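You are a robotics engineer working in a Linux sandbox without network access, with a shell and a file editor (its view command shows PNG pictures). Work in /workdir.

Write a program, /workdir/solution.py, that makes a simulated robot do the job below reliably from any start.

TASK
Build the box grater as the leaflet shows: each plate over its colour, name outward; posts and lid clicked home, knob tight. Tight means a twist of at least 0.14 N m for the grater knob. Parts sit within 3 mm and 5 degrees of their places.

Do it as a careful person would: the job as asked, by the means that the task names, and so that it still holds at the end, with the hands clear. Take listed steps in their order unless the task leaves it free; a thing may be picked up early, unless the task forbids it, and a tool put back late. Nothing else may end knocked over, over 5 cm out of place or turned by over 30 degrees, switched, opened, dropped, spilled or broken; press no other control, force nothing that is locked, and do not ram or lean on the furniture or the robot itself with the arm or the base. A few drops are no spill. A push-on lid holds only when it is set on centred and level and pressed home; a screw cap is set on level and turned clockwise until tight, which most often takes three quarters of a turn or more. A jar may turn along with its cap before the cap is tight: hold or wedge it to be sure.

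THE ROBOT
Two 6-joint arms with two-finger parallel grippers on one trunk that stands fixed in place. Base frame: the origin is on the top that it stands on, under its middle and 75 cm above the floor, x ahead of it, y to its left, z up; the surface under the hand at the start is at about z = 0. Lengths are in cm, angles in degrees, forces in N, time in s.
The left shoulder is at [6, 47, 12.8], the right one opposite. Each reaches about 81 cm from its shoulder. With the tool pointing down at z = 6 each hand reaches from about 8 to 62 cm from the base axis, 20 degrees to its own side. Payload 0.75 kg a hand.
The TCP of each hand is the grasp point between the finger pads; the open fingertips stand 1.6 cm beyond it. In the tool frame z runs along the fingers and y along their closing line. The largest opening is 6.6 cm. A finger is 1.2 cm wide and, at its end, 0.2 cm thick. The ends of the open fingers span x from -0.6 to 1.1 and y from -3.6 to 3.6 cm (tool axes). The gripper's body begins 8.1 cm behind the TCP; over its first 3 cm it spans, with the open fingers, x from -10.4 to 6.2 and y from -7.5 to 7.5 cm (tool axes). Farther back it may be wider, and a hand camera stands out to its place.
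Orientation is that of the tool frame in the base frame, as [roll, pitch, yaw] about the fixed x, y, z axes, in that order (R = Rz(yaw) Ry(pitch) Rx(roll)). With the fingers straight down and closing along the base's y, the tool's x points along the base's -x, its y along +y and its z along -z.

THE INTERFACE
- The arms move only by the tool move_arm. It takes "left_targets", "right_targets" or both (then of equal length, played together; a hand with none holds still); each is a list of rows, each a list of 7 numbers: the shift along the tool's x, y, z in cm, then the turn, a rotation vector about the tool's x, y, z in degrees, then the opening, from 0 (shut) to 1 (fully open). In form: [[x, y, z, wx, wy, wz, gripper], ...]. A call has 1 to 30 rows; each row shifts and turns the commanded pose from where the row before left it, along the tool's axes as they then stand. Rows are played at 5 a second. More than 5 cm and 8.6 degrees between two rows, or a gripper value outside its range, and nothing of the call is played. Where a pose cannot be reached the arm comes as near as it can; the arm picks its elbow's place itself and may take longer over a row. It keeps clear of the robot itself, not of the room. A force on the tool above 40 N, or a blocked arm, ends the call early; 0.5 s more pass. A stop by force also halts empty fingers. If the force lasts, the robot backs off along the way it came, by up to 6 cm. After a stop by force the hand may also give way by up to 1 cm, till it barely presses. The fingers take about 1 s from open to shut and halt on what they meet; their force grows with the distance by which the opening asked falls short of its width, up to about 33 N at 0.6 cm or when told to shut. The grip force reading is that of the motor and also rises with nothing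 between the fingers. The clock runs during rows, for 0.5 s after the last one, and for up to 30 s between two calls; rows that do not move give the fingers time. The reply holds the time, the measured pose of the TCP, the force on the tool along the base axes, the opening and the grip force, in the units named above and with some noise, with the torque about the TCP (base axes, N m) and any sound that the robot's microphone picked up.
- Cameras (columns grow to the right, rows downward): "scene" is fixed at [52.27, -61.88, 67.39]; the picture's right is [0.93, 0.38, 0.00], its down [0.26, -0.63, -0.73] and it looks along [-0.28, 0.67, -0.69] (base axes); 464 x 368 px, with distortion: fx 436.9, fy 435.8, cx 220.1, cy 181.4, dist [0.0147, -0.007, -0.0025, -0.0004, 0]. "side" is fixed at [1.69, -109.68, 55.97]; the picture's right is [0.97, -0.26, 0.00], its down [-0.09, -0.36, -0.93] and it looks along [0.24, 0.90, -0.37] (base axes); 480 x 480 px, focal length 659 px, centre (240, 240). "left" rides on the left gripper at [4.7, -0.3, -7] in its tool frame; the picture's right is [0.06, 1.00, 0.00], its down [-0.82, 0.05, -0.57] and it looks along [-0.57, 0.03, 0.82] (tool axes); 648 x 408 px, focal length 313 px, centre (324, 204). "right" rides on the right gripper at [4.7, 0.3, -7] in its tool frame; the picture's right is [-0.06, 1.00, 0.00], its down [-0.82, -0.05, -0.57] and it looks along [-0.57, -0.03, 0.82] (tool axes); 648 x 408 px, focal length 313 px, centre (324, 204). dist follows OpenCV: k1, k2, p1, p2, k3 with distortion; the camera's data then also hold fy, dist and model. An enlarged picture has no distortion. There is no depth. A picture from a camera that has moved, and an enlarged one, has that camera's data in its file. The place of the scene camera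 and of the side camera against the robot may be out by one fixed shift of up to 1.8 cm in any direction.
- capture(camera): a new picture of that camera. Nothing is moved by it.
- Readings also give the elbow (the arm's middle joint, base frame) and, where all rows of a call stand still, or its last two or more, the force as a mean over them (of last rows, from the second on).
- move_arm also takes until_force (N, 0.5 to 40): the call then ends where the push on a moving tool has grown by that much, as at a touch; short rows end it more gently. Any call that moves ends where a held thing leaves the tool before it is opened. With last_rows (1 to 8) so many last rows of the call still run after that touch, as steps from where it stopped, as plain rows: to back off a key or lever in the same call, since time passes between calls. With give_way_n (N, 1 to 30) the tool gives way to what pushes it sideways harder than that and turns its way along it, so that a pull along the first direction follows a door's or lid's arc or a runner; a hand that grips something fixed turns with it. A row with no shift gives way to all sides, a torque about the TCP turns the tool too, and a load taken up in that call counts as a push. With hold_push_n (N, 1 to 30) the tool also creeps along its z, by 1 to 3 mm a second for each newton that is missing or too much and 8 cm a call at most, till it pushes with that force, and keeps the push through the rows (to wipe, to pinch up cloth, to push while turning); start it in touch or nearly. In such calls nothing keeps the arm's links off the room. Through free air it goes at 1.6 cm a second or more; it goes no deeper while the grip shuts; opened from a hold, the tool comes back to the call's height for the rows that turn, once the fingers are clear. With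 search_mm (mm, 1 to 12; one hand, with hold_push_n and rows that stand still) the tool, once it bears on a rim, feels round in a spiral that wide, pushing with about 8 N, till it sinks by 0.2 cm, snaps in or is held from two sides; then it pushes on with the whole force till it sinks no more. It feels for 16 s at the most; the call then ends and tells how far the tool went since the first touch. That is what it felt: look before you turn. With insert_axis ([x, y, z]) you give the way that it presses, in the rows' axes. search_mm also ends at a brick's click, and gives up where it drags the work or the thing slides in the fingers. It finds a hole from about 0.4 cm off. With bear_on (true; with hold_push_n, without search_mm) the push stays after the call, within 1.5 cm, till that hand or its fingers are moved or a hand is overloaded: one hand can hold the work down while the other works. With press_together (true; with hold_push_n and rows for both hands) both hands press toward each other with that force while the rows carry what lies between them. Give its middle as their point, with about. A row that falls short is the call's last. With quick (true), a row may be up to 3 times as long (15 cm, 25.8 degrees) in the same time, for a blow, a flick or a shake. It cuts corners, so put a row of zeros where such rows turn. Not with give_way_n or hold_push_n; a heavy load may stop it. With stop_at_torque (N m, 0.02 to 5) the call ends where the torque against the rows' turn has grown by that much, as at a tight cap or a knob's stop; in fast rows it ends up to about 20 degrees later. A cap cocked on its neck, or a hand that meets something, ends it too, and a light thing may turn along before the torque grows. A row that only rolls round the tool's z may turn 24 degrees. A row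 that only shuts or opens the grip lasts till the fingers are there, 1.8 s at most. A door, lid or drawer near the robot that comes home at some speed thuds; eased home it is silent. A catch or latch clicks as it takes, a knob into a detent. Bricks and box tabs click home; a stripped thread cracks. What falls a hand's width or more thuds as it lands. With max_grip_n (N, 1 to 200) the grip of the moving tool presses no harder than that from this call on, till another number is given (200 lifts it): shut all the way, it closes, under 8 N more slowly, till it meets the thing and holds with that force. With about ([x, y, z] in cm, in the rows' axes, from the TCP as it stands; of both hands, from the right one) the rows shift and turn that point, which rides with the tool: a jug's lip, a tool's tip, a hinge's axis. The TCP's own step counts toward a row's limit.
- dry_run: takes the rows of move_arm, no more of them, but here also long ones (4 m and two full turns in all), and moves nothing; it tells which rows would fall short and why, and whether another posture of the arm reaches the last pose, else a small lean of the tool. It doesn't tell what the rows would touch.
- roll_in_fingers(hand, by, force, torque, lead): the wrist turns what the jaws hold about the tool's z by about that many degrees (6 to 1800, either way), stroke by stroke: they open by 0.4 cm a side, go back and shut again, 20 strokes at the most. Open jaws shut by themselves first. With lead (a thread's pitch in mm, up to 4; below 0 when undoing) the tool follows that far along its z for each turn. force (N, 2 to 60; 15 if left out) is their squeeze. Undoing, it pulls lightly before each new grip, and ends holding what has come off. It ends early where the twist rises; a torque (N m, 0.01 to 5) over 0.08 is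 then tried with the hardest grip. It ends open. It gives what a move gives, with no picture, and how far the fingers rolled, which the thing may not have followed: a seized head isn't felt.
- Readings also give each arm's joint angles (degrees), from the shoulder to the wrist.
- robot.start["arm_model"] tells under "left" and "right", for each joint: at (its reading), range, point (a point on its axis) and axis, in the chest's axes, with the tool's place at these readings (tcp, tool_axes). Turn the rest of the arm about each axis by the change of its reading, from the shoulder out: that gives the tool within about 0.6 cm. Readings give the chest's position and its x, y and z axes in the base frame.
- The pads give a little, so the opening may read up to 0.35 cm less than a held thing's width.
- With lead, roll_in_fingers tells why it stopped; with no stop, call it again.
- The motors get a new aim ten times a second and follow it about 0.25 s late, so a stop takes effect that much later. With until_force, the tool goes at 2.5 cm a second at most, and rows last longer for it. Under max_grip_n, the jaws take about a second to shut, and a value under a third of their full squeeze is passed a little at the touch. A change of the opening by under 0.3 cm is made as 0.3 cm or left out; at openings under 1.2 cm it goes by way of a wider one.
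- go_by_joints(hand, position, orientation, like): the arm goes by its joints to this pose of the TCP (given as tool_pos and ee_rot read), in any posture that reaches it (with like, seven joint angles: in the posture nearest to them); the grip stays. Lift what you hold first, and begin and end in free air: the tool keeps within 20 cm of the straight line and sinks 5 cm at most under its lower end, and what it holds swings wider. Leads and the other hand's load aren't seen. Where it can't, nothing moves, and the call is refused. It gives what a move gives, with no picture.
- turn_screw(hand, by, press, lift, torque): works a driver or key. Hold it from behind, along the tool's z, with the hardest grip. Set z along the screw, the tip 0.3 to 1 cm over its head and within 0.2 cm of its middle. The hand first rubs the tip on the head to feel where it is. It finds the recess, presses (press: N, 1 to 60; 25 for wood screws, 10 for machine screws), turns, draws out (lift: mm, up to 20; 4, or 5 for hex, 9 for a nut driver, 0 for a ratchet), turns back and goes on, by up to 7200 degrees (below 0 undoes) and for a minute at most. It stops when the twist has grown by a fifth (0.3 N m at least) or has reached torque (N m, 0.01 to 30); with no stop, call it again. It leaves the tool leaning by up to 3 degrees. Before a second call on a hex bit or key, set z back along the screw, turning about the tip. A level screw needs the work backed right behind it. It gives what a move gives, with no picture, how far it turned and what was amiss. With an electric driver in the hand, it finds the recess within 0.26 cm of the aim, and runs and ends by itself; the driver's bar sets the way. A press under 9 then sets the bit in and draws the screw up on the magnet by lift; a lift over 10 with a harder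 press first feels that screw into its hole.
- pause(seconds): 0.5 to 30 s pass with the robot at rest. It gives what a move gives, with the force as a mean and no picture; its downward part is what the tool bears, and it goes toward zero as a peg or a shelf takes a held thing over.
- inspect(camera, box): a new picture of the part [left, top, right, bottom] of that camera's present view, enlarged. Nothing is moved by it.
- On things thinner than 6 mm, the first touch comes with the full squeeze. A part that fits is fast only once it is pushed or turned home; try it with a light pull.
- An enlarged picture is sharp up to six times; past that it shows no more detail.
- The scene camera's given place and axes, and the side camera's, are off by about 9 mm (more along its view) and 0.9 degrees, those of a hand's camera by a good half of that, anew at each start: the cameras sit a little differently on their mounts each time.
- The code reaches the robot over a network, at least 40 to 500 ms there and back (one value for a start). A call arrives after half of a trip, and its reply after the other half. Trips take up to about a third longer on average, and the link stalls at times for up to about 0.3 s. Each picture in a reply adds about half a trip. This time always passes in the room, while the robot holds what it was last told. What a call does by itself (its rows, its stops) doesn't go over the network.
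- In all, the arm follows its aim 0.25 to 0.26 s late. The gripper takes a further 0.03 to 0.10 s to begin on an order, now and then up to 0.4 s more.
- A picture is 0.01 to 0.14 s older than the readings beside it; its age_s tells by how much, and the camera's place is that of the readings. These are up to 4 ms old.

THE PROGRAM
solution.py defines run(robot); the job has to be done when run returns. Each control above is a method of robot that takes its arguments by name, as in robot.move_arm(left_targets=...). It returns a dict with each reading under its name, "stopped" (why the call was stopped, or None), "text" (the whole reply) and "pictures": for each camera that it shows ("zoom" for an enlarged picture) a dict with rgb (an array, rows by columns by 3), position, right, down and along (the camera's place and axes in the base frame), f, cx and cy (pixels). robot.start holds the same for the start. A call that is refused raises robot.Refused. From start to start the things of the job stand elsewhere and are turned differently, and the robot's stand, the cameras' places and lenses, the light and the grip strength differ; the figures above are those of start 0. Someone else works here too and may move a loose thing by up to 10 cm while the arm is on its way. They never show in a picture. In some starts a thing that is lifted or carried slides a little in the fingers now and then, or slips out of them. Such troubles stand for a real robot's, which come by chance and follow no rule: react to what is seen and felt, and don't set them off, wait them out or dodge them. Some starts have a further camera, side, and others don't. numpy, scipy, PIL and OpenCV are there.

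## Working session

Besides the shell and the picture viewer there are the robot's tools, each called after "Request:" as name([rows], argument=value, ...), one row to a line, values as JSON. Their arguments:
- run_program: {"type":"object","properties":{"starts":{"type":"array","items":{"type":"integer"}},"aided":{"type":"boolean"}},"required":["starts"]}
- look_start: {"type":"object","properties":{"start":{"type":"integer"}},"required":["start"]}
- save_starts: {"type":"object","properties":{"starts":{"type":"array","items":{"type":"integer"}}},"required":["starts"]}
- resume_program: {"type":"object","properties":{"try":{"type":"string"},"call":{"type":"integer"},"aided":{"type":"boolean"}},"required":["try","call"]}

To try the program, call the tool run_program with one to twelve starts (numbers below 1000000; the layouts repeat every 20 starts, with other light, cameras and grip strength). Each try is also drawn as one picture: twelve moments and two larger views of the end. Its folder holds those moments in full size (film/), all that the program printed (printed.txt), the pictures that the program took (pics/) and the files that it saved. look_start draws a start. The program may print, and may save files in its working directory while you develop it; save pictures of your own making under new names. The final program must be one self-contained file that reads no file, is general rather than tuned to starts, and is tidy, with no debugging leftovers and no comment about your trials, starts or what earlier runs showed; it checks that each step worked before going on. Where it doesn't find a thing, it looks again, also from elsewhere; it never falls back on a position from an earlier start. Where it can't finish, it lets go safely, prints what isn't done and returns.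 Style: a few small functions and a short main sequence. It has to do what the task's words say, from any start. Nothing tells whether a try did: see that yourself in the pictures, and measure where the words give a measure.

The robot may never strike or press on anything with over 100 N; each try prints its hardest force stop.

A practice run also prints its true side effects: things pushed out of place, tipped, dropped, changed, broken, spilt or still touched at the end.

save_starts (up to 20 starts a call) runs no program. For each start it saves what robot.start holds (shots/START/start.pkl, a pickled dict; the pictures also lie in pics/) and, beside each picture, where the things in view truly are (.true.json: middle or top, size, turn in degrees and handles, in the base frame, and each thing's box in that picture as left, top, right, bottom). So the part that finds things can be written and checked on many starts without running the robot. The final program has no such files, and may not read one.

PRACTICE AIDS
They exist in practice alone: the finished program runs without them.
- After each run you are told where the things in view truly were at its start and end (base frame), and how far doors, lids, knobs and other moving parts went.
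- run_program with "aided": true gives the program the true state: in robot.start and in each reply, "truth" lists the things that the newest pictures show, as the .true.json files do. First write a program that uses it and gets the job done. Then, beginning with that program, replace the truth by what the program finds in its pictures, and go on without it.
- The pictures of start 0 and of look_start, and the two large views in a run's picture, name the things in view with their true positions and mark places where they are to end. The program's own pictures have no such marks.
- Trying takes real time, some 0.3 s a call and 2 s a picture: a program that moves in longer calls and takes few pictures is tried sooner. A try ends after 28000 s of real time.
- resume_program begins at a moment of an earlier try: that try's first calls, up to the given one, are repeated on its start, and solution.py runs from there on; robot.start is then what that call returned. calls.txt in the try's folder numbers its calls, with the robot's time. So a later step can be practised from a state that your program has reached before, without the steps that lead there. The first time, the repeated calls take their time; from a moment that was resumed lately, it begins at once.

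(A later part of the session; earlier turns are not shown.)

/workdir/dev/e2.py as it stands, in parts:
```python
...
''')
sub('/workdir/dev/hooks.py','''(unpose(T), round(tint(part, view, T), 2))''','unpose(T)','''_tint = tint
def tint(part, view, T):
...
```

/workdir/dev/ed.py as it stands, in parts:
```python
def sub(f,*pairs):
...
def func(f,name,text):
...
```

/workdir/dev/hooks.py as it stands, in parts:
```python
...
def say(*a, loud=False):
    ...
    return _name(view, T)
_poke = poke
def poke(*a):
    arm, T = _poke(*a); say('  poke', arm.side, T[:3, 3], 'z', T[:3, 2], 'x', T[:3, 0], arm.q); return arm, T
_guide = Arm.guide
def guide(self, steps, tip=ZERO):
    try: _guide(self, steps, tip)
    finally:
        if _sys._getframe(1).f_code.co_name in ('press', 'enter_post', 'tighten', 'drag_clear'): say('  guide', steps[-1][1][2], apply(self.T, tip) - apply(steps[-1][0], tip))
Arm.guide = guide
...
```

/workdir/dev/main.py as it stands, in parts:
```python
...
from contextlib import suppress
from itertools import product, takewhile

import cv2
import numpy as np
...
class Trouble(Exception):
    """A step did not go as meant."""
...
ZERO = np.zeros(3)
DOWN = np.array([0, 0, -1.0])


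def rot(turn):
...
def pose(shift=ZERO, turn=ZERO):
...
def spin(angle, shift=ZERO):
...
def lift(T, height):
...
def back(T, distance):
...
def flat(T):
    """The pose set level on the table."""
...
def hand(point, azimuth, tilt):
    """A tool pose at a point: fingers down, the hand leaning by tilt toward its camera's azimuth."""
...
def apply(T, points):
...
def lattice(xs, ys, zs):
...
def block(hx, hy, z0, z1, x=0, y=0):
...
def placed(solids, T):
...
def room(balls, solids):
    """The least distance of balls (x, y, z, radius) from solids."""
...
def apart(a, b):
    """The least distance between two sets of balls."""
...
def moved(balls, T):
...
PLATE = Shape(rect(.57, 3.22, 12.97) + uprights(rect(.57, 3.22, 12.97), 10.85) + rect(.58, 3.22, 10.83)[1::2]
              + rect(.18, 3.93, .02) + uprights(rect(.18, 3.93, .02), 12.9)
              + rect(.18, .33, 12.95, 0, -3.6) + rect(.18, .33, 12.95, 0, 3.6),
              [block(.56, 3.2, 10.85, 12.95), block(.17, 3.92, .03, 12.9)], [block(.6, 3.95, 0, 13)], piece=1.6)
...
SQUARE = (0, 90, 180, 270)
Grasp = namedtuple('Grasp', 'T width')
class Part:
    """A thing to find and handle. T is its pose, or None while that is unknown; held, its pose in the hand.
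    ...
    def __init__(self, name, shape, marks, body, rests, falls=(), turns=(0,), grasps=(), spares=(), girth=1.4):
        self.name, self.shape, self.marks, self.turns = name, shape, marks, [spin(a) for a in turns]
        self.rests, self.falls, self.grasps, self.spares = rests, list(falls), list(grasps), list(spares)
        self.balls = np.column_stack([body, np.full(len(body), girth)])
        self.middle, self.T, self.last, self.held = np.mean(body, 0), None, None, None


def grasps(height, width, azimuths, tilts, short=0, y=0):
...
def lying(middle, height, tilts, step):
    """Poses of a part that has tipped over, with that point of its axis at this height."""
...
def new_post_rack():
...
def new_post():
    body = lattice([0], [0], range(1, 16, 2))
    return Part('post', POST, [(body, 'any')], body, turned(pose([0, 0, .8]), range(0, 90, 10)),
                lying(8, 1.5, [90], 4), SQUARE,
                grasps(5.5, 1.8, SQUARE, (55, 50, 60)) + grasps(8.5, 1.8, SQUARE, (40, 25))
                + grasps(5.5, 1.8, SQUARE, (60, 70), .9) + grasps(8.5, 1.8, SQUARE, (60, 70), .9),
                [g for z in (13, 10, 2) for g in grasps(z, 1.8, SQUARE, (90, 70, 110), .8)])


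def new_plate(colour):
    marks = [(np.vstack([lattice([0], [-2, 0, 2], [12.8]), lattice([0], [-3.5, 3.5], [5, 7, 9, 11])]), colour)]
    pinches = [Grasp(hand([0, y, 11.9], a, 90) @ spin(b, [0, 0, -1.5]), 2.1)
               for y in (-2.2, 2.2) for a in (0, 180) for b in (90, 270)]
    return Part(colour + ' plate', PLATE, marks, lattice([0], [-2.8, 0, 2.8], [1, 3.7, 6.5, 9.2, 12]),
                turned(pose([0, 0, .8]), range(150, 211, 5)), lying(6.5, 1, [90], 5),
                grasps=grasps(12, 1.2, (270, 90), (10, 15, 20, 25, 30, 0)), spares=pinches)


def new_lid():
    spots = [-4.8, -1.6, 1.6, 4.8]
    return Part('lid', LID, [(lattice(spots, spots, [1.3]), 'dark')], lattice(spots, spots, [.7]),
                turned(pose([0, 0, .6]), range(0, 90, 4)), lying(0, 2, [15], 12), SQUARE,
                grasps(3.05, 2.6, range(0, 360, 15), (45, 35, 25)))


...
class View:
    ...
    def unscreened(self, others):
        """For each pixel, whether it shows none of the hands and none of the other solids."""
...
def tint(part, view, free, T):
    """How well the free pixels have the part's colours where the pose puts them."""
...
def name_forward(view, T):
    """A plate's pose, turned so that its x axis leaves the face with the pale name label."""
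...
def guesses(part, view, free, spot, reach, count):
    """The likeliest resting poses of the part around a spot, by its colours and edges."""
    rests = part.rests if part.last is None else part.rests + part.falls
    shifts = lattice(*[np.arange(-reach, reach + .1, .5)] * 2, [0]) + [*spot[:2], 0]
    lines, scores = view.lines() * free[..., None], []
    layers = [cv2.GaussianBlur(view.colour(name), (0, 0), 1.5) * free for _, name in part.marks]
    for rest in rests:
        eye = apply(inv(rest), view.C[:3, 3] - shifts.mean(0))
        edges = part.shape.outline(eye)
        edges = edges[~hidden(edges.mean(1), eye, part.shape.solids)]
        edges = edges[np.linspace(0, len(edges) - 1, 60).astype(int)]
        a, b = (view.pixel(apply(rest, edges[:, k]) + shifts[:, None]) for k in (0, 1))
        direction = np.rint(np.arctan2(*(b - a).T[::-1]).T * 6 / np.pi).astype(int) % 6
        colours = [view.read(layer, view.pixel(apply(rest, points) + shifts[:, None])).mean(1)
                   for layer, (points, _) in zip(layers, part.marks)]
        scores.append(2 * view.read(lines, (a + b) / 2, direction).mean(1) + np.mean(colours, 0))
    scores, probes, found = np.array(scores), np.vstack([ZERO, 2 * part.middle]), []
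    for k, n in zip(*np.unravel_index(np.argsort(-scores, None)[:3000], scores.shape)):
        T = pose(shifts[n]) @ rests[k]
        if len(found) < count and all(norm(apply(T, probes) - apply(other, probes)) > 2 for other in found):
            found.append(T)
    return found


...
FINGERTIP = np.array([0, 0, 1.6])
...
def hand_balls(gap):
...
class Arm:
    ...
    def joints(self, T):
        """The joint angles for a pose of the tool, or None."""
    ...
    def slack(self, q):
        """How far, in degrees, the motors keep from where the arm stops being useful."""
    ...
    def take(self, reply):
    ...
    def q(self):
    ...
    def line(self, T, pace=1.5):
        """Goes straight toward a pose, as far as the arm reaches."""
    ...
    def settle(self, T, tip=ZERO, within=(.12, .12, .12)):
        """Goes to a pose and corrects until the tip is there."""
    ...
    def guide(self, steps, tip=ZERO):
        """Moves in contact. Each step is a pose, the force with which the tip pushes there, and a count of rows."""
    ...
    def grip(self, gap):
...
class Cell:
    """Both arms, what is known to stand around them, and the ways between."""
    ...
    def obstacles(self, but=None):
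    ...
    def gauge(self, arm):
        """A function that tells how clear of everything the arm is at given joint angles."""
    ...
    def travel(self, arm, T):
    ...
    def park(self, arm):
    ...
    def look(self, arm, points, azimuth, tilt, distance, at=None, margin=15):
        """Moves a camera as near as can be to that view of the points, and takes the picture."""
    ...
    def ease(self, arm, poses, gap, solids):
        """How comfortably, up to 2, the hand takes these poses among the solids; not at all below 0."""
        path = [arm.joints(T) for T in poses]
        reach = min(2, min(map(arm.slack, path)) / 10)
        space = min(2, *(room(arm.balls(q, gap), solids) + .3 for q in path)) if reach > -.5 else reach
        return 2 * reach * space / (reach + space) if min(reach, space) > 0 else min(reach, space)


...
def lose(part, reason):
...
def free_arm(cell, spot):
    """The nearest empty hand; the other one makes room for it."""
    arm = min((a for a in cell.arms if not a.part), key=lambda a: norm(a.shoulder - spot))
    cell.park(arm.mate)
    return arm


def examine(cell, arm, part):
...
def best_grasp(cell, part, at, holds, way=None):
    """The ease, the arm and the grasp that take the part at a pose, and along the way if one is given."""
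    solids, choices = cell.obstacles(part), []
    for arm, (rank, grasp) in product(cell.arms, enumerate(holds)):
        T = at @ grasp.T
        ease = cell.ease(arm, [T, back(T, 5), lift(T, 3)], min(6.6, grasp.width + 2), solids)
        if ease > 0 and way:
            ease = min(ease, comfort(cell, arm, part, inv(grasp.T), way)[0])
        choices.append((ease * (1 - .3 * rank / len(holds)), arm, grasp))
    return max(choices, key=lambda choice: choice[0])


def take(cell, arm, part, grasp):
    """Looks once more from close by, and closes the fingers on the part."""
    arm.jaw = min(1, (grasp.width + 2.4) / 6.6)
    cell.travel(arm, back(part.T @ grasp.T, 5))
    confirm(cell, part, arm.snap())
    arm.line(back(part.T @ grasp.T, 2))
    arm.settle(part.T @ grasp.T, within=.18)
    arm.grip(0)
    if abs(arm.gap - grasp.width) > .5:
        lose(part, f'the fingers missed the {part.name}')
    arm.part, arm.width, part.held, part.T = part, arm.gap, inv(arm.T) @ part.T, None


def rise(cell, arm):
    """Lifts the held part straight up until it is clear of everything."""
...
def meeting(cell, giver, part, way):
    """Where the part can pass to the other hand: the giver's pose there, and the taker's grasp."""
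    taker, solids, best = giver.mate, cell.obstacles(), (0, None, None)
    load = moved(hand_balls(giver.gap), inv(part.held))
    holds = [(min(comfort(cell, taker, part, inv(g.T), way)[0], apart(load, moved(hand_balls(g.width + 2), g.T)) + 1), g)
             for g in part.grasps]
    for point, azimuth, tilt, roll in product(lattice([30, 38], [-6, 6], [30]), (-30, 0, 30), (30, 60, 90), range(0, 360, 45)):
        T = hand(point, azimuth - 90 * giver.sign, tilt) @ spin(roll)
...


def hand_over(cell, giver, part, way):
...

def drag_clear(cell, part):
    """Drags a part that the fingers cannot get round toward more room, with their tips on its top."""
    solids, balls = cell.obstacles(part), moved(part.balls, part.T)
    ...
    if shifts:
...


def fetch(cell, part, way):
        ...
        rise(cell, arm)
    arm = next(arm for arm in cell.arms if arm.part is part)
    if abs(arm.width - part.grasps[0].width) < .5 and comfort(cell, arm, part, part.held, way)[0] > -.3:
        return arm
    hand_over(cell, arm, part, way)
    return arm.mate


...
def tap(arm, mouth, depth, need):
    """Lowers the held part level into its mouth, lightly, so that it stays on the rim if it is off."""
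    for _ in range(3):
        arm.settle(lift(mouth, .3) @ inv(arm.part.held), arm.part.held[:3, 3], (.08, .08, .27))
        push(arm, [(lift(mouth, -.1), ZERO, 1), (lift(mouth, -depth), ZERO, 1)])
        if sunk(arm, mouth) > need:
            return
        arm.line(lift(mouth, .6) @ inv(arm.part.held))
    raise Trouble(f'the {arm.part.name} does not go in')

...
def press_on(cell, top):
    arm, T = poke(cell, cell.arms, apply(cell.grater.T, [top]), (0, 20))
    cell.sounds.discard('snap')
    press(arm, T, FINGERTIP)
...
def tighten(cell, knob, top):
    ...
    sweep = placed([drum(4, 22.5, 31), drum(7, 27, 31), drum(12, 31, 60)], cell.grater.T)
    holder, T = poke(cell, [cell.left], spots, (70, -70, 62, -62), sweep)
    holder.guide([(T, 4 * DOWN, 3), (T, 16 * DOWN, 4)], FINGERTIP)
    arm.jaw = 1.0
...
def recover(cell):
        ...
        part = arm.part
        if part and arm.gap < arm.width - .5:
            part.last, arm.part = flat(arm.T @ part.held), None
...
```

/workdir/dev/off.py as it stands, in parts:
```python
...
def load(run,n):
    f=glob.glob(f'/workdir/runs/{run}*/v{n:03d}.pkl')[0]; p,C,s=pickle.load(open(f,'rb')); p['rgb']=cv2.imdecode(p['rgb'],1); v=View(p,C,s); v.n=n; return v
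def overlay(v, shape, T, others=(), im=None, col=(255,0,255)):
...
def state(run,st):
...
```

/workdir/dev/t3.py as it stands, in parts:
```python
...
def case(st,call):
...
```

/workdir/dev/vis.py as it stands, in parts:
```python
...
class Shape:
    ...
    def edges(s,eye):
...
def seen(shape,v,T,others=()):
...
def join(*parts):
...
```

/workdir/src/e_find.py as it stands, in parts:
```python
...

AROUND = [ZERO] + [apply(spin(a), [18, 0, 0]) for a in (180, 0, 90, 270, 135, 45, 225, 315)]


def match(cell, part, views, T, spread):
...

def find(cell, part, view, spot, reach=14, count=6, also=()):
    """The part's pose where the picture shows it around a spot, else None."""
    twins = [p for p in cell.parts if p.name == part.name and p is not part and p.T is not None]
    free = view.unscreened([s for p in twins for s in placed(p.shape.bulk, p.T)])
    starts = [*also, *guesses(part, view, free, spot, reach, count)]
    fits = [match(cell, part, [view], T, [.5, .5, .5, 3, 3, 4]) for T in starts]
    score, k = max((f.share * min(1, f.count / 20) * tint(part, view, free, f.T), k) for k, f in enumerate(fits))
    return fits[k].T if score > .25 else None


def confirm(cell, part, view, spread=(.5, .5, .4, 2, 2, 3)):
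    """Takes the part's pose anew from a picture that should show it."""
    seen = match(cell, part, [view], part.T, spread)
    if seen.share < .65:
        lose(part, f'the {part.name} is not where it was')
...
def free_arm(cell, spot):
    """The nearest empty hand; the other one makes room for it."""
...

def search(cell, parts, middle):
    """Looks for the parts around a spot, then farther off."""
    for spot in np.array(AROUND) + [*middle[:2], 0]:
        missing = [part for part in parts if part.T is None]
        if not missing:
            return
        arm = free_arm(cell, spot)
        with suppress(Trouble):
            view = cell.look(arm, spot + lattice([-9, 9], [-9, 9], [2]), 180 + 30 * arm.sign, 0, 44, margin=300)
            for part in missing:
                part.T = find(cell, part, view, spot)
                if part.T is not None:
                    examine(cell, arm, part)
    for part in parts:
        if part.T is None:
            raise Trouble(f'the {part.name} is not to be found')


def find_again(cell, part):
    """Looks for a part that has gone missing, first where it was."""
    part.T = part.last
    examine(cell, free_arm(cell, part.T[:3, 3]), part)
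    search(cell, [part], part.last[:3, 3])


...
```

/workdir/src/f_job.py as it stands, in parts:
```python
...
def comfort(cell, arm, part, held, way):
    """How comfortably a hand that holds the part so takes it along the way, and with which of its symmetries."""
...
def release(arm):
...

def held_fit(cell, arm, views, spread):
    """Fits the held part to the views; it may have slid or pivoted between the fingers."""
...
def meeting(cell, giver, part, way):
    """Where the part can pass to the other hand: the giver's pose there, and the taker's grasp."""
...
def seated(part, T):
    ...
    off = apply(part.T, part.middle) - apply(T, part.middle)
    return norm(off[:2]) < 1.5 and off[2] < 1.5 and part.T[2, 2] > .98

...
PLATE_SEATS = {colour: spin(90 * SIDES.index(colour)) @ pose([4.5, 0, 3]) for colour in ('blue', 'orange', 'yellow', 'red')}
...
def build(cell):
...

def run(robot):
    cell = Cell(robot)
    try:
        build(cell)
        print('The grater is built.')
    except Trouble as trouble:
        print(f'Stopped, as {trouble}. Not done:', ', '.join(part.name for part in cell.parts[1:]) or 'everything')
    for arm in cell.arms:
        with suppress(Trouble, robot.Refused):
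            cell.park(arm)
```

```bash
cd /workdir; for s in 0 1 2 4 6 8; do echo == $s; grep -B3 "TROUBLE.*no hand can" runs/054_start$s/log.txt | grep -v "^--\|TROUBLE" | sed 's/  */ /g; s/ x \[.*//; s/fit confirm.*\] \([01]\.[0-9]*\)/conf \1/' | cut -c1-110 | paste - - - | cut -c1-220; done; dev/lg 054_start3 62 78 140
```

```text
== 0
[133 311s] conf 0.65 49 at [41.32 21.46 1.59]	[136 323s] poke left [41.65 13.47 4.25] z [ 0. 0. -1.]	[137 328s] guide -6.0 [-0.34 -1.46 0.94]
== 1
[284 678s] conf 0.94 48 at [ 33.9 -49.43 0.89]	[288 692s] poke right [ 32.92 -42.6 3.43] z [-0.17 -0.3 -0.94]	[289 697s] guide -6.0 [-0.19 0.07 0.23]
[295 711s] conf 0.89 35 at [ 33.95 -49.53 0.63]	[297 722s] poke right [ 32.85 -42.62 3.15] z [-0.06 -0.34 -0.94]	[298 727s] guide -6.0 [-0.43 0.48 0.45]
[303 740s] conf 0.97 38 at [ 34.82 -49.69 0.73]	[305 750s] poke right [ 33.64 -42.8 3.2 ] z [-0.06 -0.34 -0.94]	[306 756s] guide -6.0 [-0.57 0.06 0.41]
== 2
[219 483s] conf 0.92 59 at [7.97 3.33 0.3 ]	[222 496s] poke left [13.78 0.5 2.88] z [-0.32 -0.56 -0.77]	[223 501s] guide -6.0 [-0.18 -0.36 0.26]
== 4
[82 197s] conf 0.98 46 at [32.73 -0.88 1.76]	[84 208s] poke left [33.3 7.1 4.34] z [ 0. 0. -1.]	[85 214s] guide -6.0 [ 1.19 -0.1 0.89]
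[328 769s] conf 0.95 39 at [ 21.9 -50.1 0.42]	[331 782s] poke right [ 20.04 -55.58 2.68] z [-0.6 -0.22 -0.77]	[332 787s] guide -6.0 [-0.51 -0.86 0.41]
[352 846s] conf 0.77 53 at [ 27.03 -40.23 0.79]	[354 854s] poke right [ 25.3 -46.45 2.69] z [-0.6 0.22 -0.77]	[355 859s] guide -6.0 [-0.23 -0.11 0.07]
== 6
[109 253s] conf 0.98 93 at [40.07 1.11 -0.29]	[113 270s] poke right [40.95 -7.06 2.69] z [-0.32 0.12 -0.94]	[114 275s] guide -6.0 [ 0.11 -0.5 -0.22]
[142 344s] poke right [40.5 -6.64 3.33] z [-0.49 0.41 -0.77]	[143 350s] guide -6.0 [-0.22 0.14 0.26]	[149 363s] conf 0.96 79 at [41.35 1.62 0.2 ]
[152 376s] poke right [42.87 -6.23 3.12] z [ 0. 0. -1.]	[153 381s] guide -6.0 [0.01 0.59 0.5 ]	
== 8
[188 457s] conf 1.0 58 at [ 20.11 -22.37 0.9 ]	[190 464s] poke right [ 18.39 -28.11 3.49] z [ 0.06 -0.34 -0.94]	[191 470s] guide -6.0 [-0.29 -0.1 -0.18]
```

```bash
cd /workdir; cat > dev/e5.py <<'E'
from ed import *
sub('e','''AROUND = [ZERO] + [apply(spin(a), [18, 0, 0]) for a in (180, 0, 90, 270, 135, 45, 225, 315)]
''','''TABLE = lattice([19, 41], [-44, -22, 0, 22, 44], [0])      # spots whose views cover what the arms can reach
''')
func('e','find','''
def find(cell, part, view, spot, reach=14, count=6, also=()):
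    """The part's pose where the picture shows it around a spot, else None."""
    twins = [p for p in cell.parts if p.name == part.name and p is not part and p.T is not None]
    free = view.unscreened([s for p in twins for s in placed(p.shape.bulk, p.T)])
    spread = [.5, .5, .5, 3, 3, 4] if part.last is None else [.8, .8, .8, 6, 6, 6]
    fits = [match(cell, part, [view], T, spread) for T in [*also, *guesses(part, view, free, spot, reach, count)]]
    score, k = max((f.share * min(1, f.count / 30) * tint(part, view, free, f.T), k) for k, f in enumerate(fits))
    return fits[k].T if score > .25 else None
''')
func('e','examine','''
def examine(cell, arm, part, T):
    """Takes a closer look at a part that seems to be at that pose."""
    middle = apply(T, part.middle)
    part.T = T
    try:
        view = cell.look(arm, apply(T, part.shape.edges[:, 0]), 180 + 45 * arm.sign, 20, 28, part, 25)
        T = find(cell, part, view, middle, 6, 4, [T])
        if T is None or norm(apply(T, part.middle) - middle) > 3.5:
            raise Trouble(f'that is not the {part.name}')
        part.T = name_forward(view, T) if part.shape is PLATE else T
        confirm(cell, part, view, [.2, .2, .2, 1, 1, 1])
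    except Trouble:
        part.T = None
''')
func('e','search','''
def search(cell, parts, middle):
    """Looks for the parts around a spot, then all over the table."""
    for spot in [np.array([*middle[:2], 0]), *sorted(TABLE, key=lambda spot: norm(spot - middle))]:
        missing = [part for part in parts if part.T is None]
        if not missing:
            return
        arm = free_arm(cell, spot)
        with suppress(Trouble):
            view = cell.look(arm, spot + lattice([-9, 9], [-9, 9], [2]), 180 + 30 * arm.sign, 0, 44, margin=300)
            for part in missing:
                T = find(cell, part, view, spot)
                if T is not None:
                    examine(cell, free_arm(cell, T[:3, 3]), part, T)
    for part in parts:
        if part.T is None:
            raise Trouble(f'the {part.name} is not to be found')
''')
func('e','find_again','''
def find_again(cell, part):
    """Looks for a part that has gone missing, first where it was."""
    examine(cell, free_arm(cell, part.last[:3, 3]), part, part.last)
    search(cell, [part], apply(part.last, part.middle))
''')
sub('c','''    lines, scores =''','''    shifts = shifts[(shifts[:, 0] > 3) & (shifts[:, 0] < 56)] if part.last is not None else shifts
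    lines, scores =''')
sub('b','lying(8, 1.5, [90], 4)','lying(8, 1.3, [90], 4) + lying(8, 3.3, [90], 4)','lying(6.5, 1, [90], 5)','lying(6.5, .8, [90], 6) + lying(6.5, 3.5, [90, 60, 30], 12)',
 'lying(0, 2, [15], 12)','lying(0, 0, [0], 4)[:23] + lying(0, 2, [15], 12)')
E
cd dev; python3 e5.py; cd ..; python3 dev/build.py; cat > dev/t4.py <<'E'
from off import *
from t3 import case
import re
from multiprocessing import Pool
truth={3:(32.7,-4.4),9:(9.9,7.9),31:(37.3,49.1),4:(20,-56),2:(12,2),8:(18.9,-27.5),34:(16.3,-37.4),0:(43,12)}
def job(a):
    st,l=a; call=int(l[1:].split()[0]); m=re.search(r'find ([a-z ]+) (\d+) \[([^\]]*)\]',l); spot=np.array(m.group(3).split(),float)
    c,p=case(st,call+3) if 0 else (None,None)
    run=f'054_start{st}'; L=[x for x in open(f'/workdir/runs/{run}/log.txt') if int(x[1:].split()[0])<=call]
    c,res=state(run,int([x for x in L if 'STEP' in x][-1].split('STEP')[1].split()[0])); p=[q for q in c.parts if q.name==m.group(1)][0]; p.T=None; p.last=np.eye(4)
    v=load(run,int(m.group(2))); t=time.time()
    try: T=find(c,p,v,spot,14 if spot[2]==0 else 6)
    except Exception as e: return f'{st} {v.n} {spot[:2]} {e!r}'[:80]
    return f'{st} {v.n} {spot[:2].round()} -> '+('None' if T is None else f'{apply(T,p.middle).round(1)} sh {match(c,p,[v],T,[.2,.2,.2,1,1,1]).share:.2f}')+f' {time.time()-t:.0f}s'
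if __name__=='__main__':
  J=[]
  for st,a,b in (3,62,78),(9,264,275),(31,317,360),(4,298,330),(34,193,201):
    J+=[(st,l) for l in open(f'/workdir/runs/054_start{st}/log.txt') if ' find ' in l and a<=int(l[1:].split()[0])<=b]
  with Pool(8) as P: print(' | '.join(P.map(job,J)))
E
nproc; OMP_NUM_THREADS=1 python3 dev/t4.py | sed 's/  */ /g'
```

```text
1317 lines
2
3 25 [33. 5.] -> None 4s | 3 26 [33. 5.] -> [36.4 -4.7 1.2] sh 0.59 26s | 3 27 [34. -3.] -> [27.3 -3.8 1.7] sh 0.64 7s | 3 28 [15. 5.] -> None 23s | 3 29 [25. -6.] -> [31.5 -8.9 3.7] sh 0.85 6s | 9 65 [22. 1.] -> None 4s | 9 66 [22. 1.] -> None 11s | 9 67 [ 25. -12.] -> [24.8 -9.7 3.2] sh 0.89 2s | 31 72 [31. -4.] -> None 4s | 31 73 [31. -4.] -> None 8s | 31 74 [13. -4.] -> None 8s | 31 75 [49. -4.] -> None 8s | 31 76 [60. -5.] -> None 4s | 31 77 [31. 14.] -> None 8s | 31 78 [ 31. -22.] -> None 7s | 31 79 [19. 9.] -> None 8s | 31 80 [44. 9.] -> None 7s | 31 81 [ 19. -16.] -> None 7s | 31 82 [ 44. -16.] -> None 8s | 31 83 [59. -6.] -> None 5s | 31 84 [61. -8.] -> None 5s | 31 85 [66.86 -8.94] IndexError('index 0 is out of bounds for axis 0 with size 0' | 31 86 [43. -8.] -> None 7s | 31 87 [79.28 -8.39] IndexError('index 0 is out of bounds for axis 0 with size 0' | 31 88 [64.2 -6.55] IndexError('index 0 is out of bounds for axis 0 with size 0' | 4 71 [ 35. -23.] -> None 5s | 4 72 [ 35. -23.] -> None 28s | 4 73 [ 17. -23.] -> None 16s | 4 74 [ 53. -23.] -> None 16s | 4 75 [35. -5.] -> None 21s | 4 76 [ 35. -41.] -> None 25s | 4 77 [ 22. -11.] -> None 14s | 4 78 [ 48. -11.] -> None 20s | 4 79 [ 22. -36.] -> [ 21.7 -51.2 0.3] sh 0.62 18s | 4 80 [ 17. -49.] -> [ 20. -55.1 1.8] sh 0.87 7s | 4 81 [ 48. -36.] -> None 20s | 4 82 [ 17. -49.] -> [ 21.3 -51.5 0.3] sh 0.77 9s | 4 83 [ 17. -50.] -> [ 19. -56. 0.3] sh 1.00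 22s | 4 84 [ 19. -56.] -> [ 19.4 -55.3 0.3] sh 0.78 9s | 34 50 [ 22. -31.] -> None 6s | 34 51 [ 22. -31.] -> [ 15.2 -35. 4.2] sh 0.94 24s | 34 52 [ 14. -38.] -> [ 17.5 -36.4 3.2] sh 0.88 4s/workdir/dev/main.py:425: RuntimeWarning: Mean of empty slice.
  eye = apply(inv(rest), view.C[:3, 3] - shifts.mean(0))
numpy/_core/_methods.py:136: RuntimeWarning: invalid value encountered in divide
  ret = um.true_divide(
/workdir/dev/main.py:425: RuntimeWarning: Mean of empty slice.
  eye = apply(inv(rest), view.C[:3, 3] - shifts.mean(0))
numpy/_core/_methods.py:136: RuntimeWarning: invalid value encountered in divide
  ret = um.true_divide(
/workdir/dev/main.py:425: RuntimeWarning: Mean of empty slice.
  eye = apply(inv(rest), view.C[:3, 3] - shifts.mean(0))
numpy/_core/_methods.py:136: RuntimeWarning: invalid value encountered in divide
  ret = um.true_divide(
```

```bash
cd /workdir; python3 dev/off.py 3 054_start3:26r 27r 29r 054_start9:66r 67r 054_start34:52r
```

```text
(no output)
```

View /workdir/dev/m1.png

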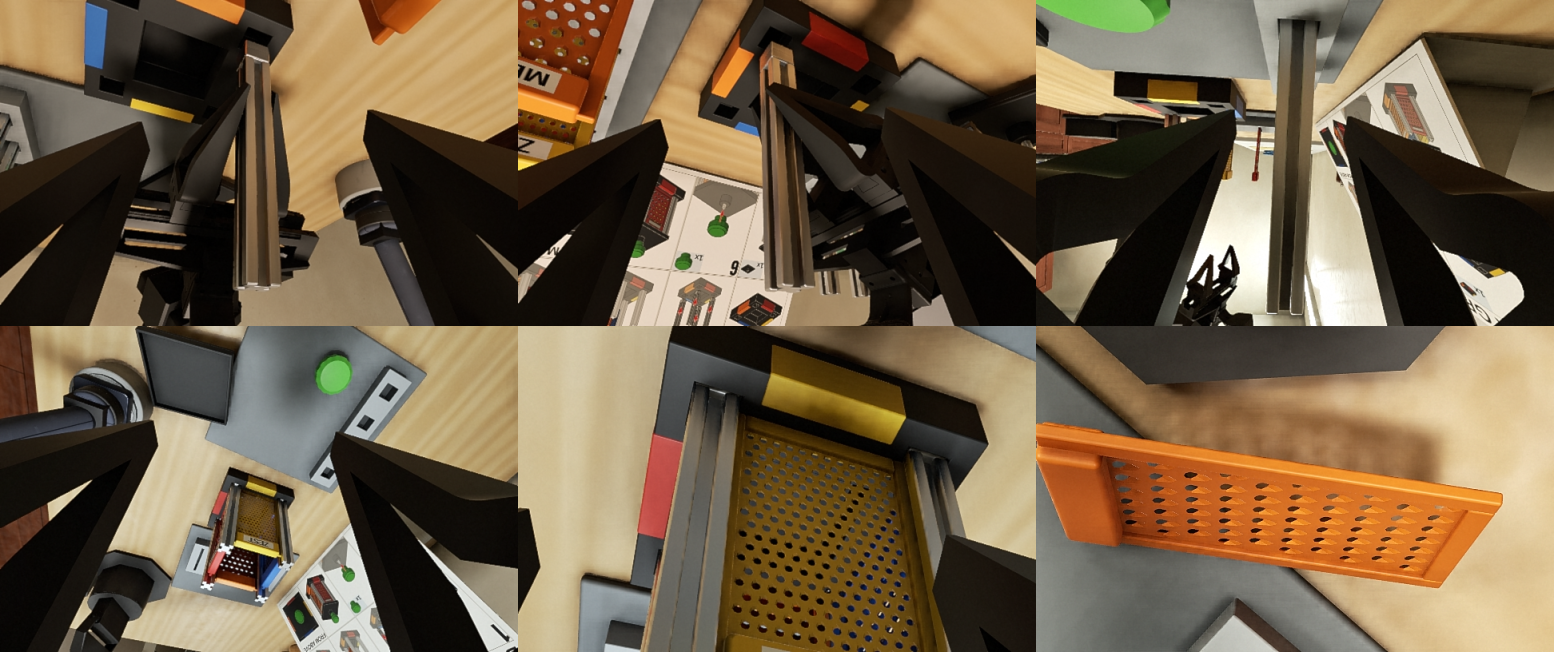

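```bash
cd /workdir; sed -i "s#runs/{run}\*/#runs/{run}/#g" dev/off.py; sed -i 's#runs/$1\*/#runs/$1/#' dev/lg; sed -i 's#runs/{run}\*#runs/{run}#' dev/build.py
cat > dev/e6.py <<'E'
from ed import *
sub('c','''    shifts = shifts[(shifts[:, 0] > 3) & (shifts[:, 0] < 56)] if part.last is not None else shifts
''','''    shifts[:, 0] = shifts[:, 0].clip(3, 56)
''')
E
cd dev; python3 e6.py; cd ..; python3 dev/build.py; sed -i 's/for st,a,b in .*:$/for st,a,b in [(3,62,78)]:/; s/Pool(8)/Pool(2)/' dev/t4.py; OMP_NUM_THREADS=1 python3 dev/t4.py | sed 's/  */ /g'; dev/lg 054_start3 62 78 140; python3 dev/off.py 3 054_start3:26r 27 29
```

```text
1317 lines
3 25 [33. 5.] -> [32.8 -1.2 3.7] sh 0.77 2s | 3 26 [33. 5.] -> [32.7 -4.9 3.4] sh 0.98 6s | 3 27 [34. -3.] -> [32.6 -5. 3.7] sh 0.97 2s | 3 28 [15. 5.] -> [24.9 -6.7 2.5] sh 0.84 6s | 3 29 [25. -6.] -> [32.7 -5.3 3.6] sh 0.97 2s
[62 152s] TROUBLE install post Trouble('dropped on purpose')
[66 159s] find post 25 [33.05 5.28 8. ] [ 40.2 0.04 2.71 132.23 4.52 -118.25] 1.0
[68 162s] find post 26 [33.05 5.28 0. ] [ 34.39 -11.07 1.7 -75.64 63.23 66.73] 3.2
[70 169s] find post 27 [33.87 -3.09 1.54] [ 33.31 -16.14 1.22 -64.55 72.06 65.35] 1.0
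[72 174s] find post 28 [15.05 5.28 0. ] [ 25.07 2.46 1.36 72.14 63.26 -63.18] 3.5
[74 181s] find post 29 [25.14 -5.54 1.43] [ 24.91 -0.33 1.3 77.95 56.99 -54.14] 1.1
[74 181s] fit confirm post [29] [ 0.04 0. 0.04 -0.03 -0.07 0.74] 0.72 50 at [24.93 -0.37 1.26]
[77 197s] poke right [25.05 -8.36 3.73] z [ 0. 0. -1.] x [1. 0. 0.] [ 63.69 20.88 96.27 0.02 62.82 -116.03]
[78 199s] ! ['stopped in row 11 (right hand): the force on the tool passed its limit at 40 N (the readings are from after the stop); the com
[78 199s] guide -6.0 [-0.06 -3.07 1.51]
[78 199s] TROUBLE install post Trouble('stopped in row 11 (right hand): the force on the tool passed its limit at 40 N (the readings are fro
```

View /workdir/dev/m1.png

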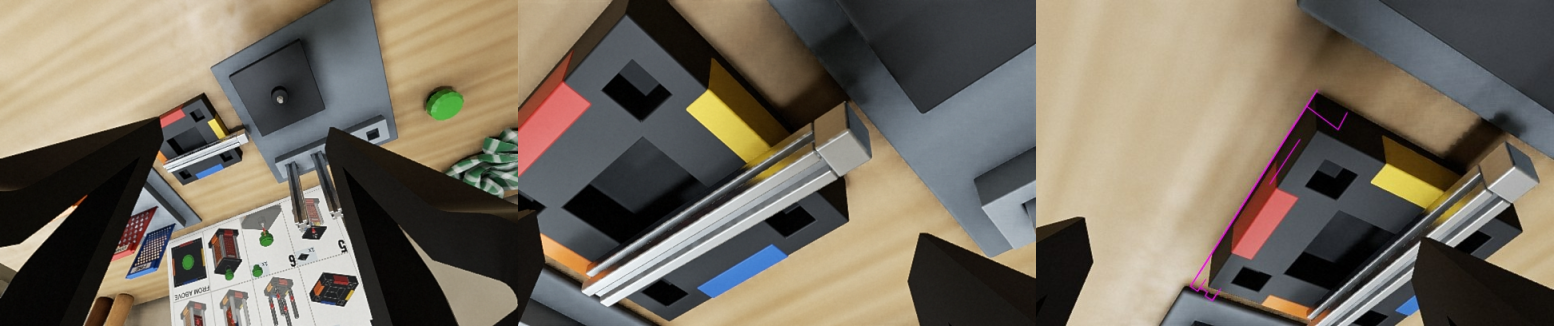

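```bash
cd /workdir; cat > dev/e7.py <<'E'
from ed import *
sub('e','''        confirm(cell, part, view, [.2, .2, .2, 1, 1, 1])
''','''        confirm(cell, part, view, [.2, .2, .2, 1, 1, 1], .65 if part.T[2, 2] > .98 else .8)
        part.T = lift(part.T, max(0, -apply(part.T, part.shape.edges)[..., 2].min()))
''','spread=(.5, .5, .4, 2, 2, 3)):','spread=(.5, .5, .4, 2, 2, 3), share=.65):','if seen.share < .65:','if seen.share < share:','part.T[2, 2] > .98','abs(part.T[2, 2]) > .98')
sub('b','''    pinches = [Grasp(hand([0, y, 11.9], a, 90) @ spin(b, [0, 0, -1.5]), 2.1)
               for y in (-2.2, 2.2) for a in (0, 180) for b in (90, 270)]
''','''    pinches = [Grasp(hand([0, y, 11.9], a, 90) @ spin(b) @ pose(turn=[0, lean, 0]) @ pose([0, 0, -1.55]), 2.1)
               for lean in (0, -20, 20, -35, 35) for y in (-2.2, 2.2) for a in (0, 180) for b in (90, 270)]
''')
sub('d','if reach > -.5 else reach','if reach > -.5 else -5')
E
cd dev; python3 e7.py; cd ..; python3 dev/build.py; cat > dev/t5.py <<'E'
from off import *
from t3 import case
c,p=case(1,310); p.T=None
way=[lift(c.grater.T@PLATE_SEATS['red'],h) for h in (0,7,17.4)]
for giver in c.arms:
  for k in (0,1,4,8,9,16,17,24,25):
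    g0=p.spares[k]; p.held=inv(g0.T); giver.gap=2.1; load=moved(hand_balls(2.1),g0.T)
    print(giver.side,k,'apart',max(round(apart(load,moved(hand_balls(g.width+2),g.T))+1,1) for g in p.grasps),'comfort %.1f'%max(comfort(c,giver.mate,p,inv(g.T),way)[0] for g in p.grasps), meeting(c,giver,p,way)[1] is not None)
E
python3 dev/t5.py
```

```text
1318 lines
left 0 apart 1.2 comfort 1.7 True
left 1 apart 1.2 comfort 1.7 True
left 4 apart 1.2 comfort 1.7 True
left 8 apart 1.9 comfort 1.7 True
left 9 apart 0.5 comfort 1.7 True
left 16 apart 0.5 comfort 1.7 True
left 17 apart 1.9 comfort 1.7 True
left 24 apart 2.1 comfort 1.7 True
left 25 apart -0.5 comfort 1.7 False
right 0 apart 1.2 comfort -9.9 False
right 1 apart 1.2 comfort -9.9 False
right 4 apart 1.2 comfort -9.9 False
right 8 apart 1.9 comfort -9.9 False
right 9 apart 0.5 comfort -9.9 False
right 16 apart 0.5 comfort -9.9 False
right 17 apart 1.9 comfort -9.9 False
right 24 apart 2.1 comfort -9.9 False
right 25 apart -0.5 comfort -9.9 False
```

```bash
cd /workdir; cat > dev/e8.py <<'E'
from ed import *
func('f','poke','''
def best_poke(cell, arms, points, tilts, shun=()):
    """The ease, the arm and the pose of the handiest way to set shut fingers on one of the points."""
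    solids = cell.obstacles() + list(shun)
    poses = [(arm, hand(point, azimuth, tilt) @ pose(-FINGERTIP))
             for tilt, arm, point, azimuth in product(tilts, arms, points, range(0, 360, 20))]
    return max(((cell.ease(arm, [lift(T, 1), lift(T, 3)], .1, solids), arm, T) for arm, T in poses), key=first)


def hover(cell, arm, T):
    """Brings shut fingers just over a pose."""
    cell.park(arm.mate)
    arm.jaw = 0.0
    cell.travel(arm, lift(T, 3))
    arm.settle(lift(T, 1.2), within=.2)
''')
func('f','drag_clear','''
def shove(cell, part):
    """Pushes a part that no hand can take toward where one can, with the fingertips set beside it."""
    middle, balls, solids = apply(part.T, part.middle), moved(part.balls, part.T), cell.obstacles(part)
    floor, choices = apply(part.T, part.shape.edges)[..., 2].min(), []
    for way in (apply(spin(a), [1, 0, 0]) for a in range(0, 360, 30)):
        behind = next(p for p in middle - np.outer(np.arange(1, 12, .4), way)
                      if room(np.array([[*p, 1.4]]), placed(part.shape.bulk, part.T)) > 0)
        ease, arm, T = best_poke(cell, cell.arms, [[*behind[:2], floor]], (0, 20, -20, 40, -40))
        if ease > 0 and all(room(moved(balls, pose(k * way)), solids) > room(balls, solids) - .8 for k in (2, 4, 6)):
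            gain = best_grasp(cell, part, pose(6 * way) @ part.T, part.grasps + part.spares)[0]
            choices.append((gain - norm(middle + 6 * way - TABLE.mean(0)) / 30, arm, T, way))
    if choices:
        _, arm, T, way = max(choices, key=first)
        hover(cell, arm, T)
        part.last, part.T = pose(6 * way) @ part.T, None
        arm.guide([(T, 2 * DOWN, 3), (pose(7.5 * way) @ T, 2 * DOWN + 2 * way, 15)], FINGERTIP)
        arm.line(lift(pose(-way) @ arm.T, 4))
        raise Trouble(f'the {part.name} has been pushed into the open')
    lose(part, f'no hand can take the {part.name}')
''')
sub('f','drag_clear(cell, part)\n','shove(cell, part)\n','return max(choices, key=lambda choice: choice[0])','return max(choices, key=first)',
'''    arm, T = poke(cell, cell.arms, apply(cell.grater.T, [top]), (0, 20))
''','''    _, arm, T = best_poke(cell, cell.arms, apply(cell.grater.T, [top]), (0, 20))
    hover(cell, arm, T)
''','''    holder, T = poke(cell, [cell.left], spots, (70, -70, 62, -62), sweep)
''','''    _, holder, T = best_poke(cell, [cell.left], spots, (70, -70, 62, -62), sweep)
    hover(cell, holder, T)
''','''    arm = next(arm for arm in cell.arms if arm.part is part)
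    if abs(arm.width - part.grasps[0].width) < .5 and comfort(cell, arm, part, part.held, way)[0] > -.3:
        return arm
    hand_over(cell, arm, part, way)
    return arm.mate
''','''    for _ in range(3):
        arm = next(arm for arm in cell.arms if arm.part is part)
        if abs(arm.width - part.grasps[0].width) < .45 and comfort(cell, arm, part, part.held, way)[0] > -.3:
            return arm
        hand_over(cell, arm, part, way)
    raise Trouble(f'no hand can put the {part.name} in')
''','''    holds = [(min(comfort(cell, taker, part, inv(g.T), way)[0], apart(load, moved(hand_balls(g.width + 2), g.T)) + 1), g)
             for g in part.grasps]
''','''    spares = [(apart(load, moved(hand_balls(g.width + 2), g.T)) + 1, g) for g in part.grasps + part.spares]
    holds = [(min(ease, comfort(cell, taker, part, inv(g.T), way)[0]), g) for ease, g in spares[:len(part.grasps)]]
    holds = holds if max(holds, key=first)[0] > 0 else spares[len(part.grasps):]
''','if abs(arm.gap - grasp.width) > .5:','if abs(arm.gap - grasp.width) > min(.5, .7 * grasp.width):','arm.gap < arm.width - .5','arm.gap < .6 * arm.width',
'''        ease = cell.ease(arm, [T, back(T, 5), lift(T, 3)], min(6.6, grasp.width + 2), solids)
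''','''        ease = cell.ease(arm, [T, back(T, 5), lift(T, 3)], min(6.6, grasp.width + 2), solids)
''',"choices.append((ease * (1 - .3 * rank / len(holds)), arm, grasp))","choices.append((ease * (1 - .3 * rank / len(holds)) * .5 ** part.tried.count(id(grasp)), arm, grasp))",
'''        cell.park(arm.mate)
        take(cell, arm, part, grasp)
        rise(cell, arm)
''','''        part.tried.append(id(grasp))
        cell.park(arm.mate)
        take(cell, arm, part, grasp)
        part.tried.clear()
        rise(cell, arm)
''')
sub('a','DOWN = np.array([0, 0, -1.0])\n','DOWN = np.array([0, 0, -1.0])\nfirst = itemgetter(0)\n','from itertools import product, takewhile\n','from itertools import product, takewhile\nfrom operator import itemgetter\n')
sub('b','self.middle, self.T, self.last, self.held = np.mean(body, 0), None, None, None','self.middle, self.T, self.last, self.held, self.tried = np.mean(body, 0), None, None, None, []',
'spares=pinches)','spares=pinches + rims)','''    return Part(colour + ' plate',''','''    rims = grasps(.8, .4, (90, 270), [180]) + [g for z in (2, 6) for g in grasps(z, .4, [90], [90], y=3) + grasps(z, .4, [270], [90], y=-3)]
    return Part(colour + ' plate',''')
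sub('/workdir/dev/hooks.py','''_poke = poke
def poke(*a):
    arm, T = _poke(*a); say('  poke', arm.side, T[:3, 3], 'z', T[:3, 2], 'x', T[:3, 0], arm.q); return arm, T
''','''_hover = hover
def hover(cell, arm, T):
    say('  poke', arm.side, apply(T, FINGERTIP), 'z', T[:3, 2]); _hover(cell, arm, T)
''',"'drag_clear'","'shove'")
E
cd dev; python3 e8.py; cd ..; python3 dev/build.py;  python3 dev/t5.py | tail -9; cat > dev/t6.py <<'E'
from off import *
import main
from t3 import case
def hv(c,arm,T): print('  shove',arm.side,apply(T,FINGERTIP),T[:3,2], 'way', sys._getframe(1).f_locals['way'], 'gain %.2f'%max(sys._getframe(1).f_locals['choices'],key=first)[0]); raise Trouble('ok')
main.hover=hv
for st,call in (0,134),(1,290),(2,224),(4,333),(4,83),(6,124),(8,192):
    c,p=case(st,call); p.T=lift(p.T, max(0, -apply(p.T, p.shape.edges)[..., 2].min())); H=p.spares+p.grasps; e,arm,g=best_grasp(c,p,p.T,H); t=time.time()
    print(st,call,p.name,apply(p.T,p.middle),'ease %.2f'%e,arm.side,[k for k,h in enumerate(H) if h is g])
    if e<=0:
        try: shove(c,p)
        except Trouble as x: print('  ',x,round(time.time()-t))
E
python3 dev/t6.py
```

```text
1335 lines
right 0 apart 1.2 comfort -9.9 True
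right 1 apart 1.2 comfort -9.9 True
right 4 apart 1.2 comfort -9.9 True
right 8 apart 1.9 comfort -9.9 True
right 9 apart 0.5 comfort -9.9 True
right 16 apart 0.5 comfort -9.9 True
right 17 apart 1.9 comfort -9.9 True
right 24 apart 2.1 comfort -9.9 True
right 25 apart -0.5 comfort -9.9 True
0 134 post [41.64 13.5   1.5 ] ease -0.60 left [70]
  shove left [39.04 12.    0.25] [ 0.  0. -1.] way [0.87 0.5  0.  ] gain -0.82
   ok 1
1 290 red plate [ 32.64 -43.07   0.83] ease -0.33 right [7]
  shove right [ 39.05 -46.77   0.17] [ 0.  0. -1.] way [-0.87  0.5   0.  ] gain -1.22
   ok 1
2 224 orange plate [13.27 -0.39  0.56] ease -0.24 right [3]
  shove right [13.27 -6.99  0.08] [-0.17  0.3  -0.94] way [0. 1. 0.] gain 0.26
   ok 1
4 333 yellow plate [ 19.07 -55.93   0.67] ease -3.86 right [44]
  shove right [ 19.07 -64.93   0.  ] [-0.49 -0.41 -0.77] way [0. 1. 0.] gain -5.38
   ok 0
4 83 post [33.27  7.13  1.67] ease -0.44 left [38]
  shove right [35.87  7.13  0.55] [-0.32  0.56 -0.77] way [-1.  0.  0.] gain 0.24
   ok 1
6 124 post [39.69 -5.96  1.03] ease -0.41 right [26]
  shove right [ 39.69 -15.76   0.  ] [ 0.06 -0.34 -0.94] way [0. 1. 0.] gain 0.08
   ok 1
8 192 orange plate [ 18.48 -28.65   0.89] ease 0.45 right [26]
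```

```bash
cd /workdir; cat > dev/e9.py <<'E'
from ed import *
sub('b','lying(0, 0, [0], 4)[:23] + lying(0, 2, [15], 12), SQUARE,','lying(0, 2, [15], 12) + lying(1.3, 2.6, [180, 155], 12), SQUARE,',
'''grasps(3.05, 2.6, range(0, 360, 15), (45, 35, 25)))''','''grasps(3.05, 2.6, range(0, 360, 15), (45, 35, 25)),
                [Grasp(spin(a) @ hand([5.2, 0, .65], 0, 90) @ spin(b), 1.3) for a in SQUARE for b in (90, 270)])''')
sub('f','part.grasps[0].width) < .45','part.grasps[0].width) < .5')
func('f','recover','''
def clear_hands(cell):
    """After trouble: notes what has been lost and gets the hands into the open."""
    for arm in cell.arms:
        part = arm.part
        if part and arm.gap < .6 * arm.width:
            part.last, arm.part = flat(arm.T @ part.held), None
        if arm.part is cell.grater:
            release(arm)
        elif arm.part:
            rise(cell, arm)
        elif cell.gauge(arm)(arm.q) < 1 or arm.jaw == 0:
            arm.grip(max(arm.gap + 2, 4))
            arm.line(back(arm.T, 5))


def recover(cell):
    clear_hands(cell)
    if cell.grater.T is None and cell.boards:
        find_again(cell, cell.grater)
        cell.grater.T = flat(cell.grater.T)
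''')
sub('f','''def held_fit(''','''def set_down(cell, arm):
    """Lowers the held part onto the table where there is most room, and lets go."""
    balls, clearance = arm.balls(arm.q), cell.gauge(arm)
    low = pose([*-arm.T[:2, 3], -.3 - (balls[:, 2] - balls[:, 3]).min()]) @ arm.T
    spots = [pose(spot) @ low for spot in lattice(range(16, 46, 3), range(-45, 46, 3), [0])]
    spots = [T for T in spots if min(arm.slack(arm.joints(lift(T, h))) for h in (0, 3)) > 0]
    T = max(spots, key=lambda T: clearance(arm.joints(lift(T, 3))), default=arm.T)
    cell.travel(arm, lift(T, 3))
    arm.line(T, .7)
    release(arm)


def held_fit(''')
func('f','run','''
def run(robot):
    cell = Cell(robot)
    try:
        build(cell)
        print('The grater is built.')
    except Trouble as trouble:
        print(f'Stopped: {trouble}. Not done:', ', '.join(part.name for part in cell.parts[1:]) or 'everything')
        with suppress(Trouble, robot.Refused):
            clear_hands(cell)
    for arm in cell.arms:
        with suppress(Trouble, robot.Refused):
            if arm.part:
                set_down(cell, arm)
            cell.park(arm)
''')
E
cd dev; python3 e9.py; cd ..; python3 dev/build.py; cat > dev/t7.py <<'E'
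from off import *
import re
from multiprocessing import Pool
def job(run):
    c,res=state(run,3); out=[]; parts={p.name:p for p in c.parts}; parts['post rack']=new_post_rack(); c.parts=[c.grater]; T0=c.grater.T; boards=c.boards; c.boards=[]
    for l in open(f'/workdir/runs/{run}/log.txt'):
        if 'STEP 3' in l: break
        m=re.search(r'find ([a-z ]+) (\d+) \[([^\]]*)\] (.*)',l)
        if not m or m.group(1)=='base': continue
        p=parts[m.group(1)]; p.last=None; spot=np.array(m.group(3).split(),float); v=load(run,int(m.group(2)))
        c.boards=[block(40,20,0,2.8,T0[0,3],T0[1,3]-28)] if 'plate' in p.name else []
        old=None if m.group(4).startswith('None') else np.array(re.search(r'\[([^\]]*)\]',m.group(4)).group(1).split(','),float)
        T=find(c,p,v,spot,14,6) if spot[2]==0 else find(c,p,v,spot,6,4)
        d=None if T is None or old is None else norm(apply(T,p.middle)-apply(pose(old[:3],old[3:]),p.middle))
        if d is None or d>.7: out.append((p.name,v.n,T is not None,old is not None,d))
    return run,out
if __name__=='__main__':
  with Pool(2) as P:
    for r in P.map(job,[f'050_start{k}' for k in (25,27,30,31,32,33,34,35,36,37)]): print(r)
E
OMP_NUM_THREADS=1 python3 dev/t7.py
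```

```text
1356 lines
('050_start25', [('red plate', 22, True, True, np.float64(0.7180799182790523))])
('050_start27', [])
('050_start30', [('red plate', 19, True, True, np.float64(0.8133025557695918))])
('050_start31', [('red plate', 22, True, True, np.float64(0.8711992949393931))])
('050_start32', [])
('050_start33', [('red plate', 22, True, True, np.float64(0.769126052012163))])
('050_start34', [('red plate', 18, True, True, np.float64(0.7779804315889962))])
('050_start35', [])
('050_start36', [])
('050_start37', [])
```

```bash
cd /workdir; python3 dev/build.py hooks
```

```text
1470 lines
```

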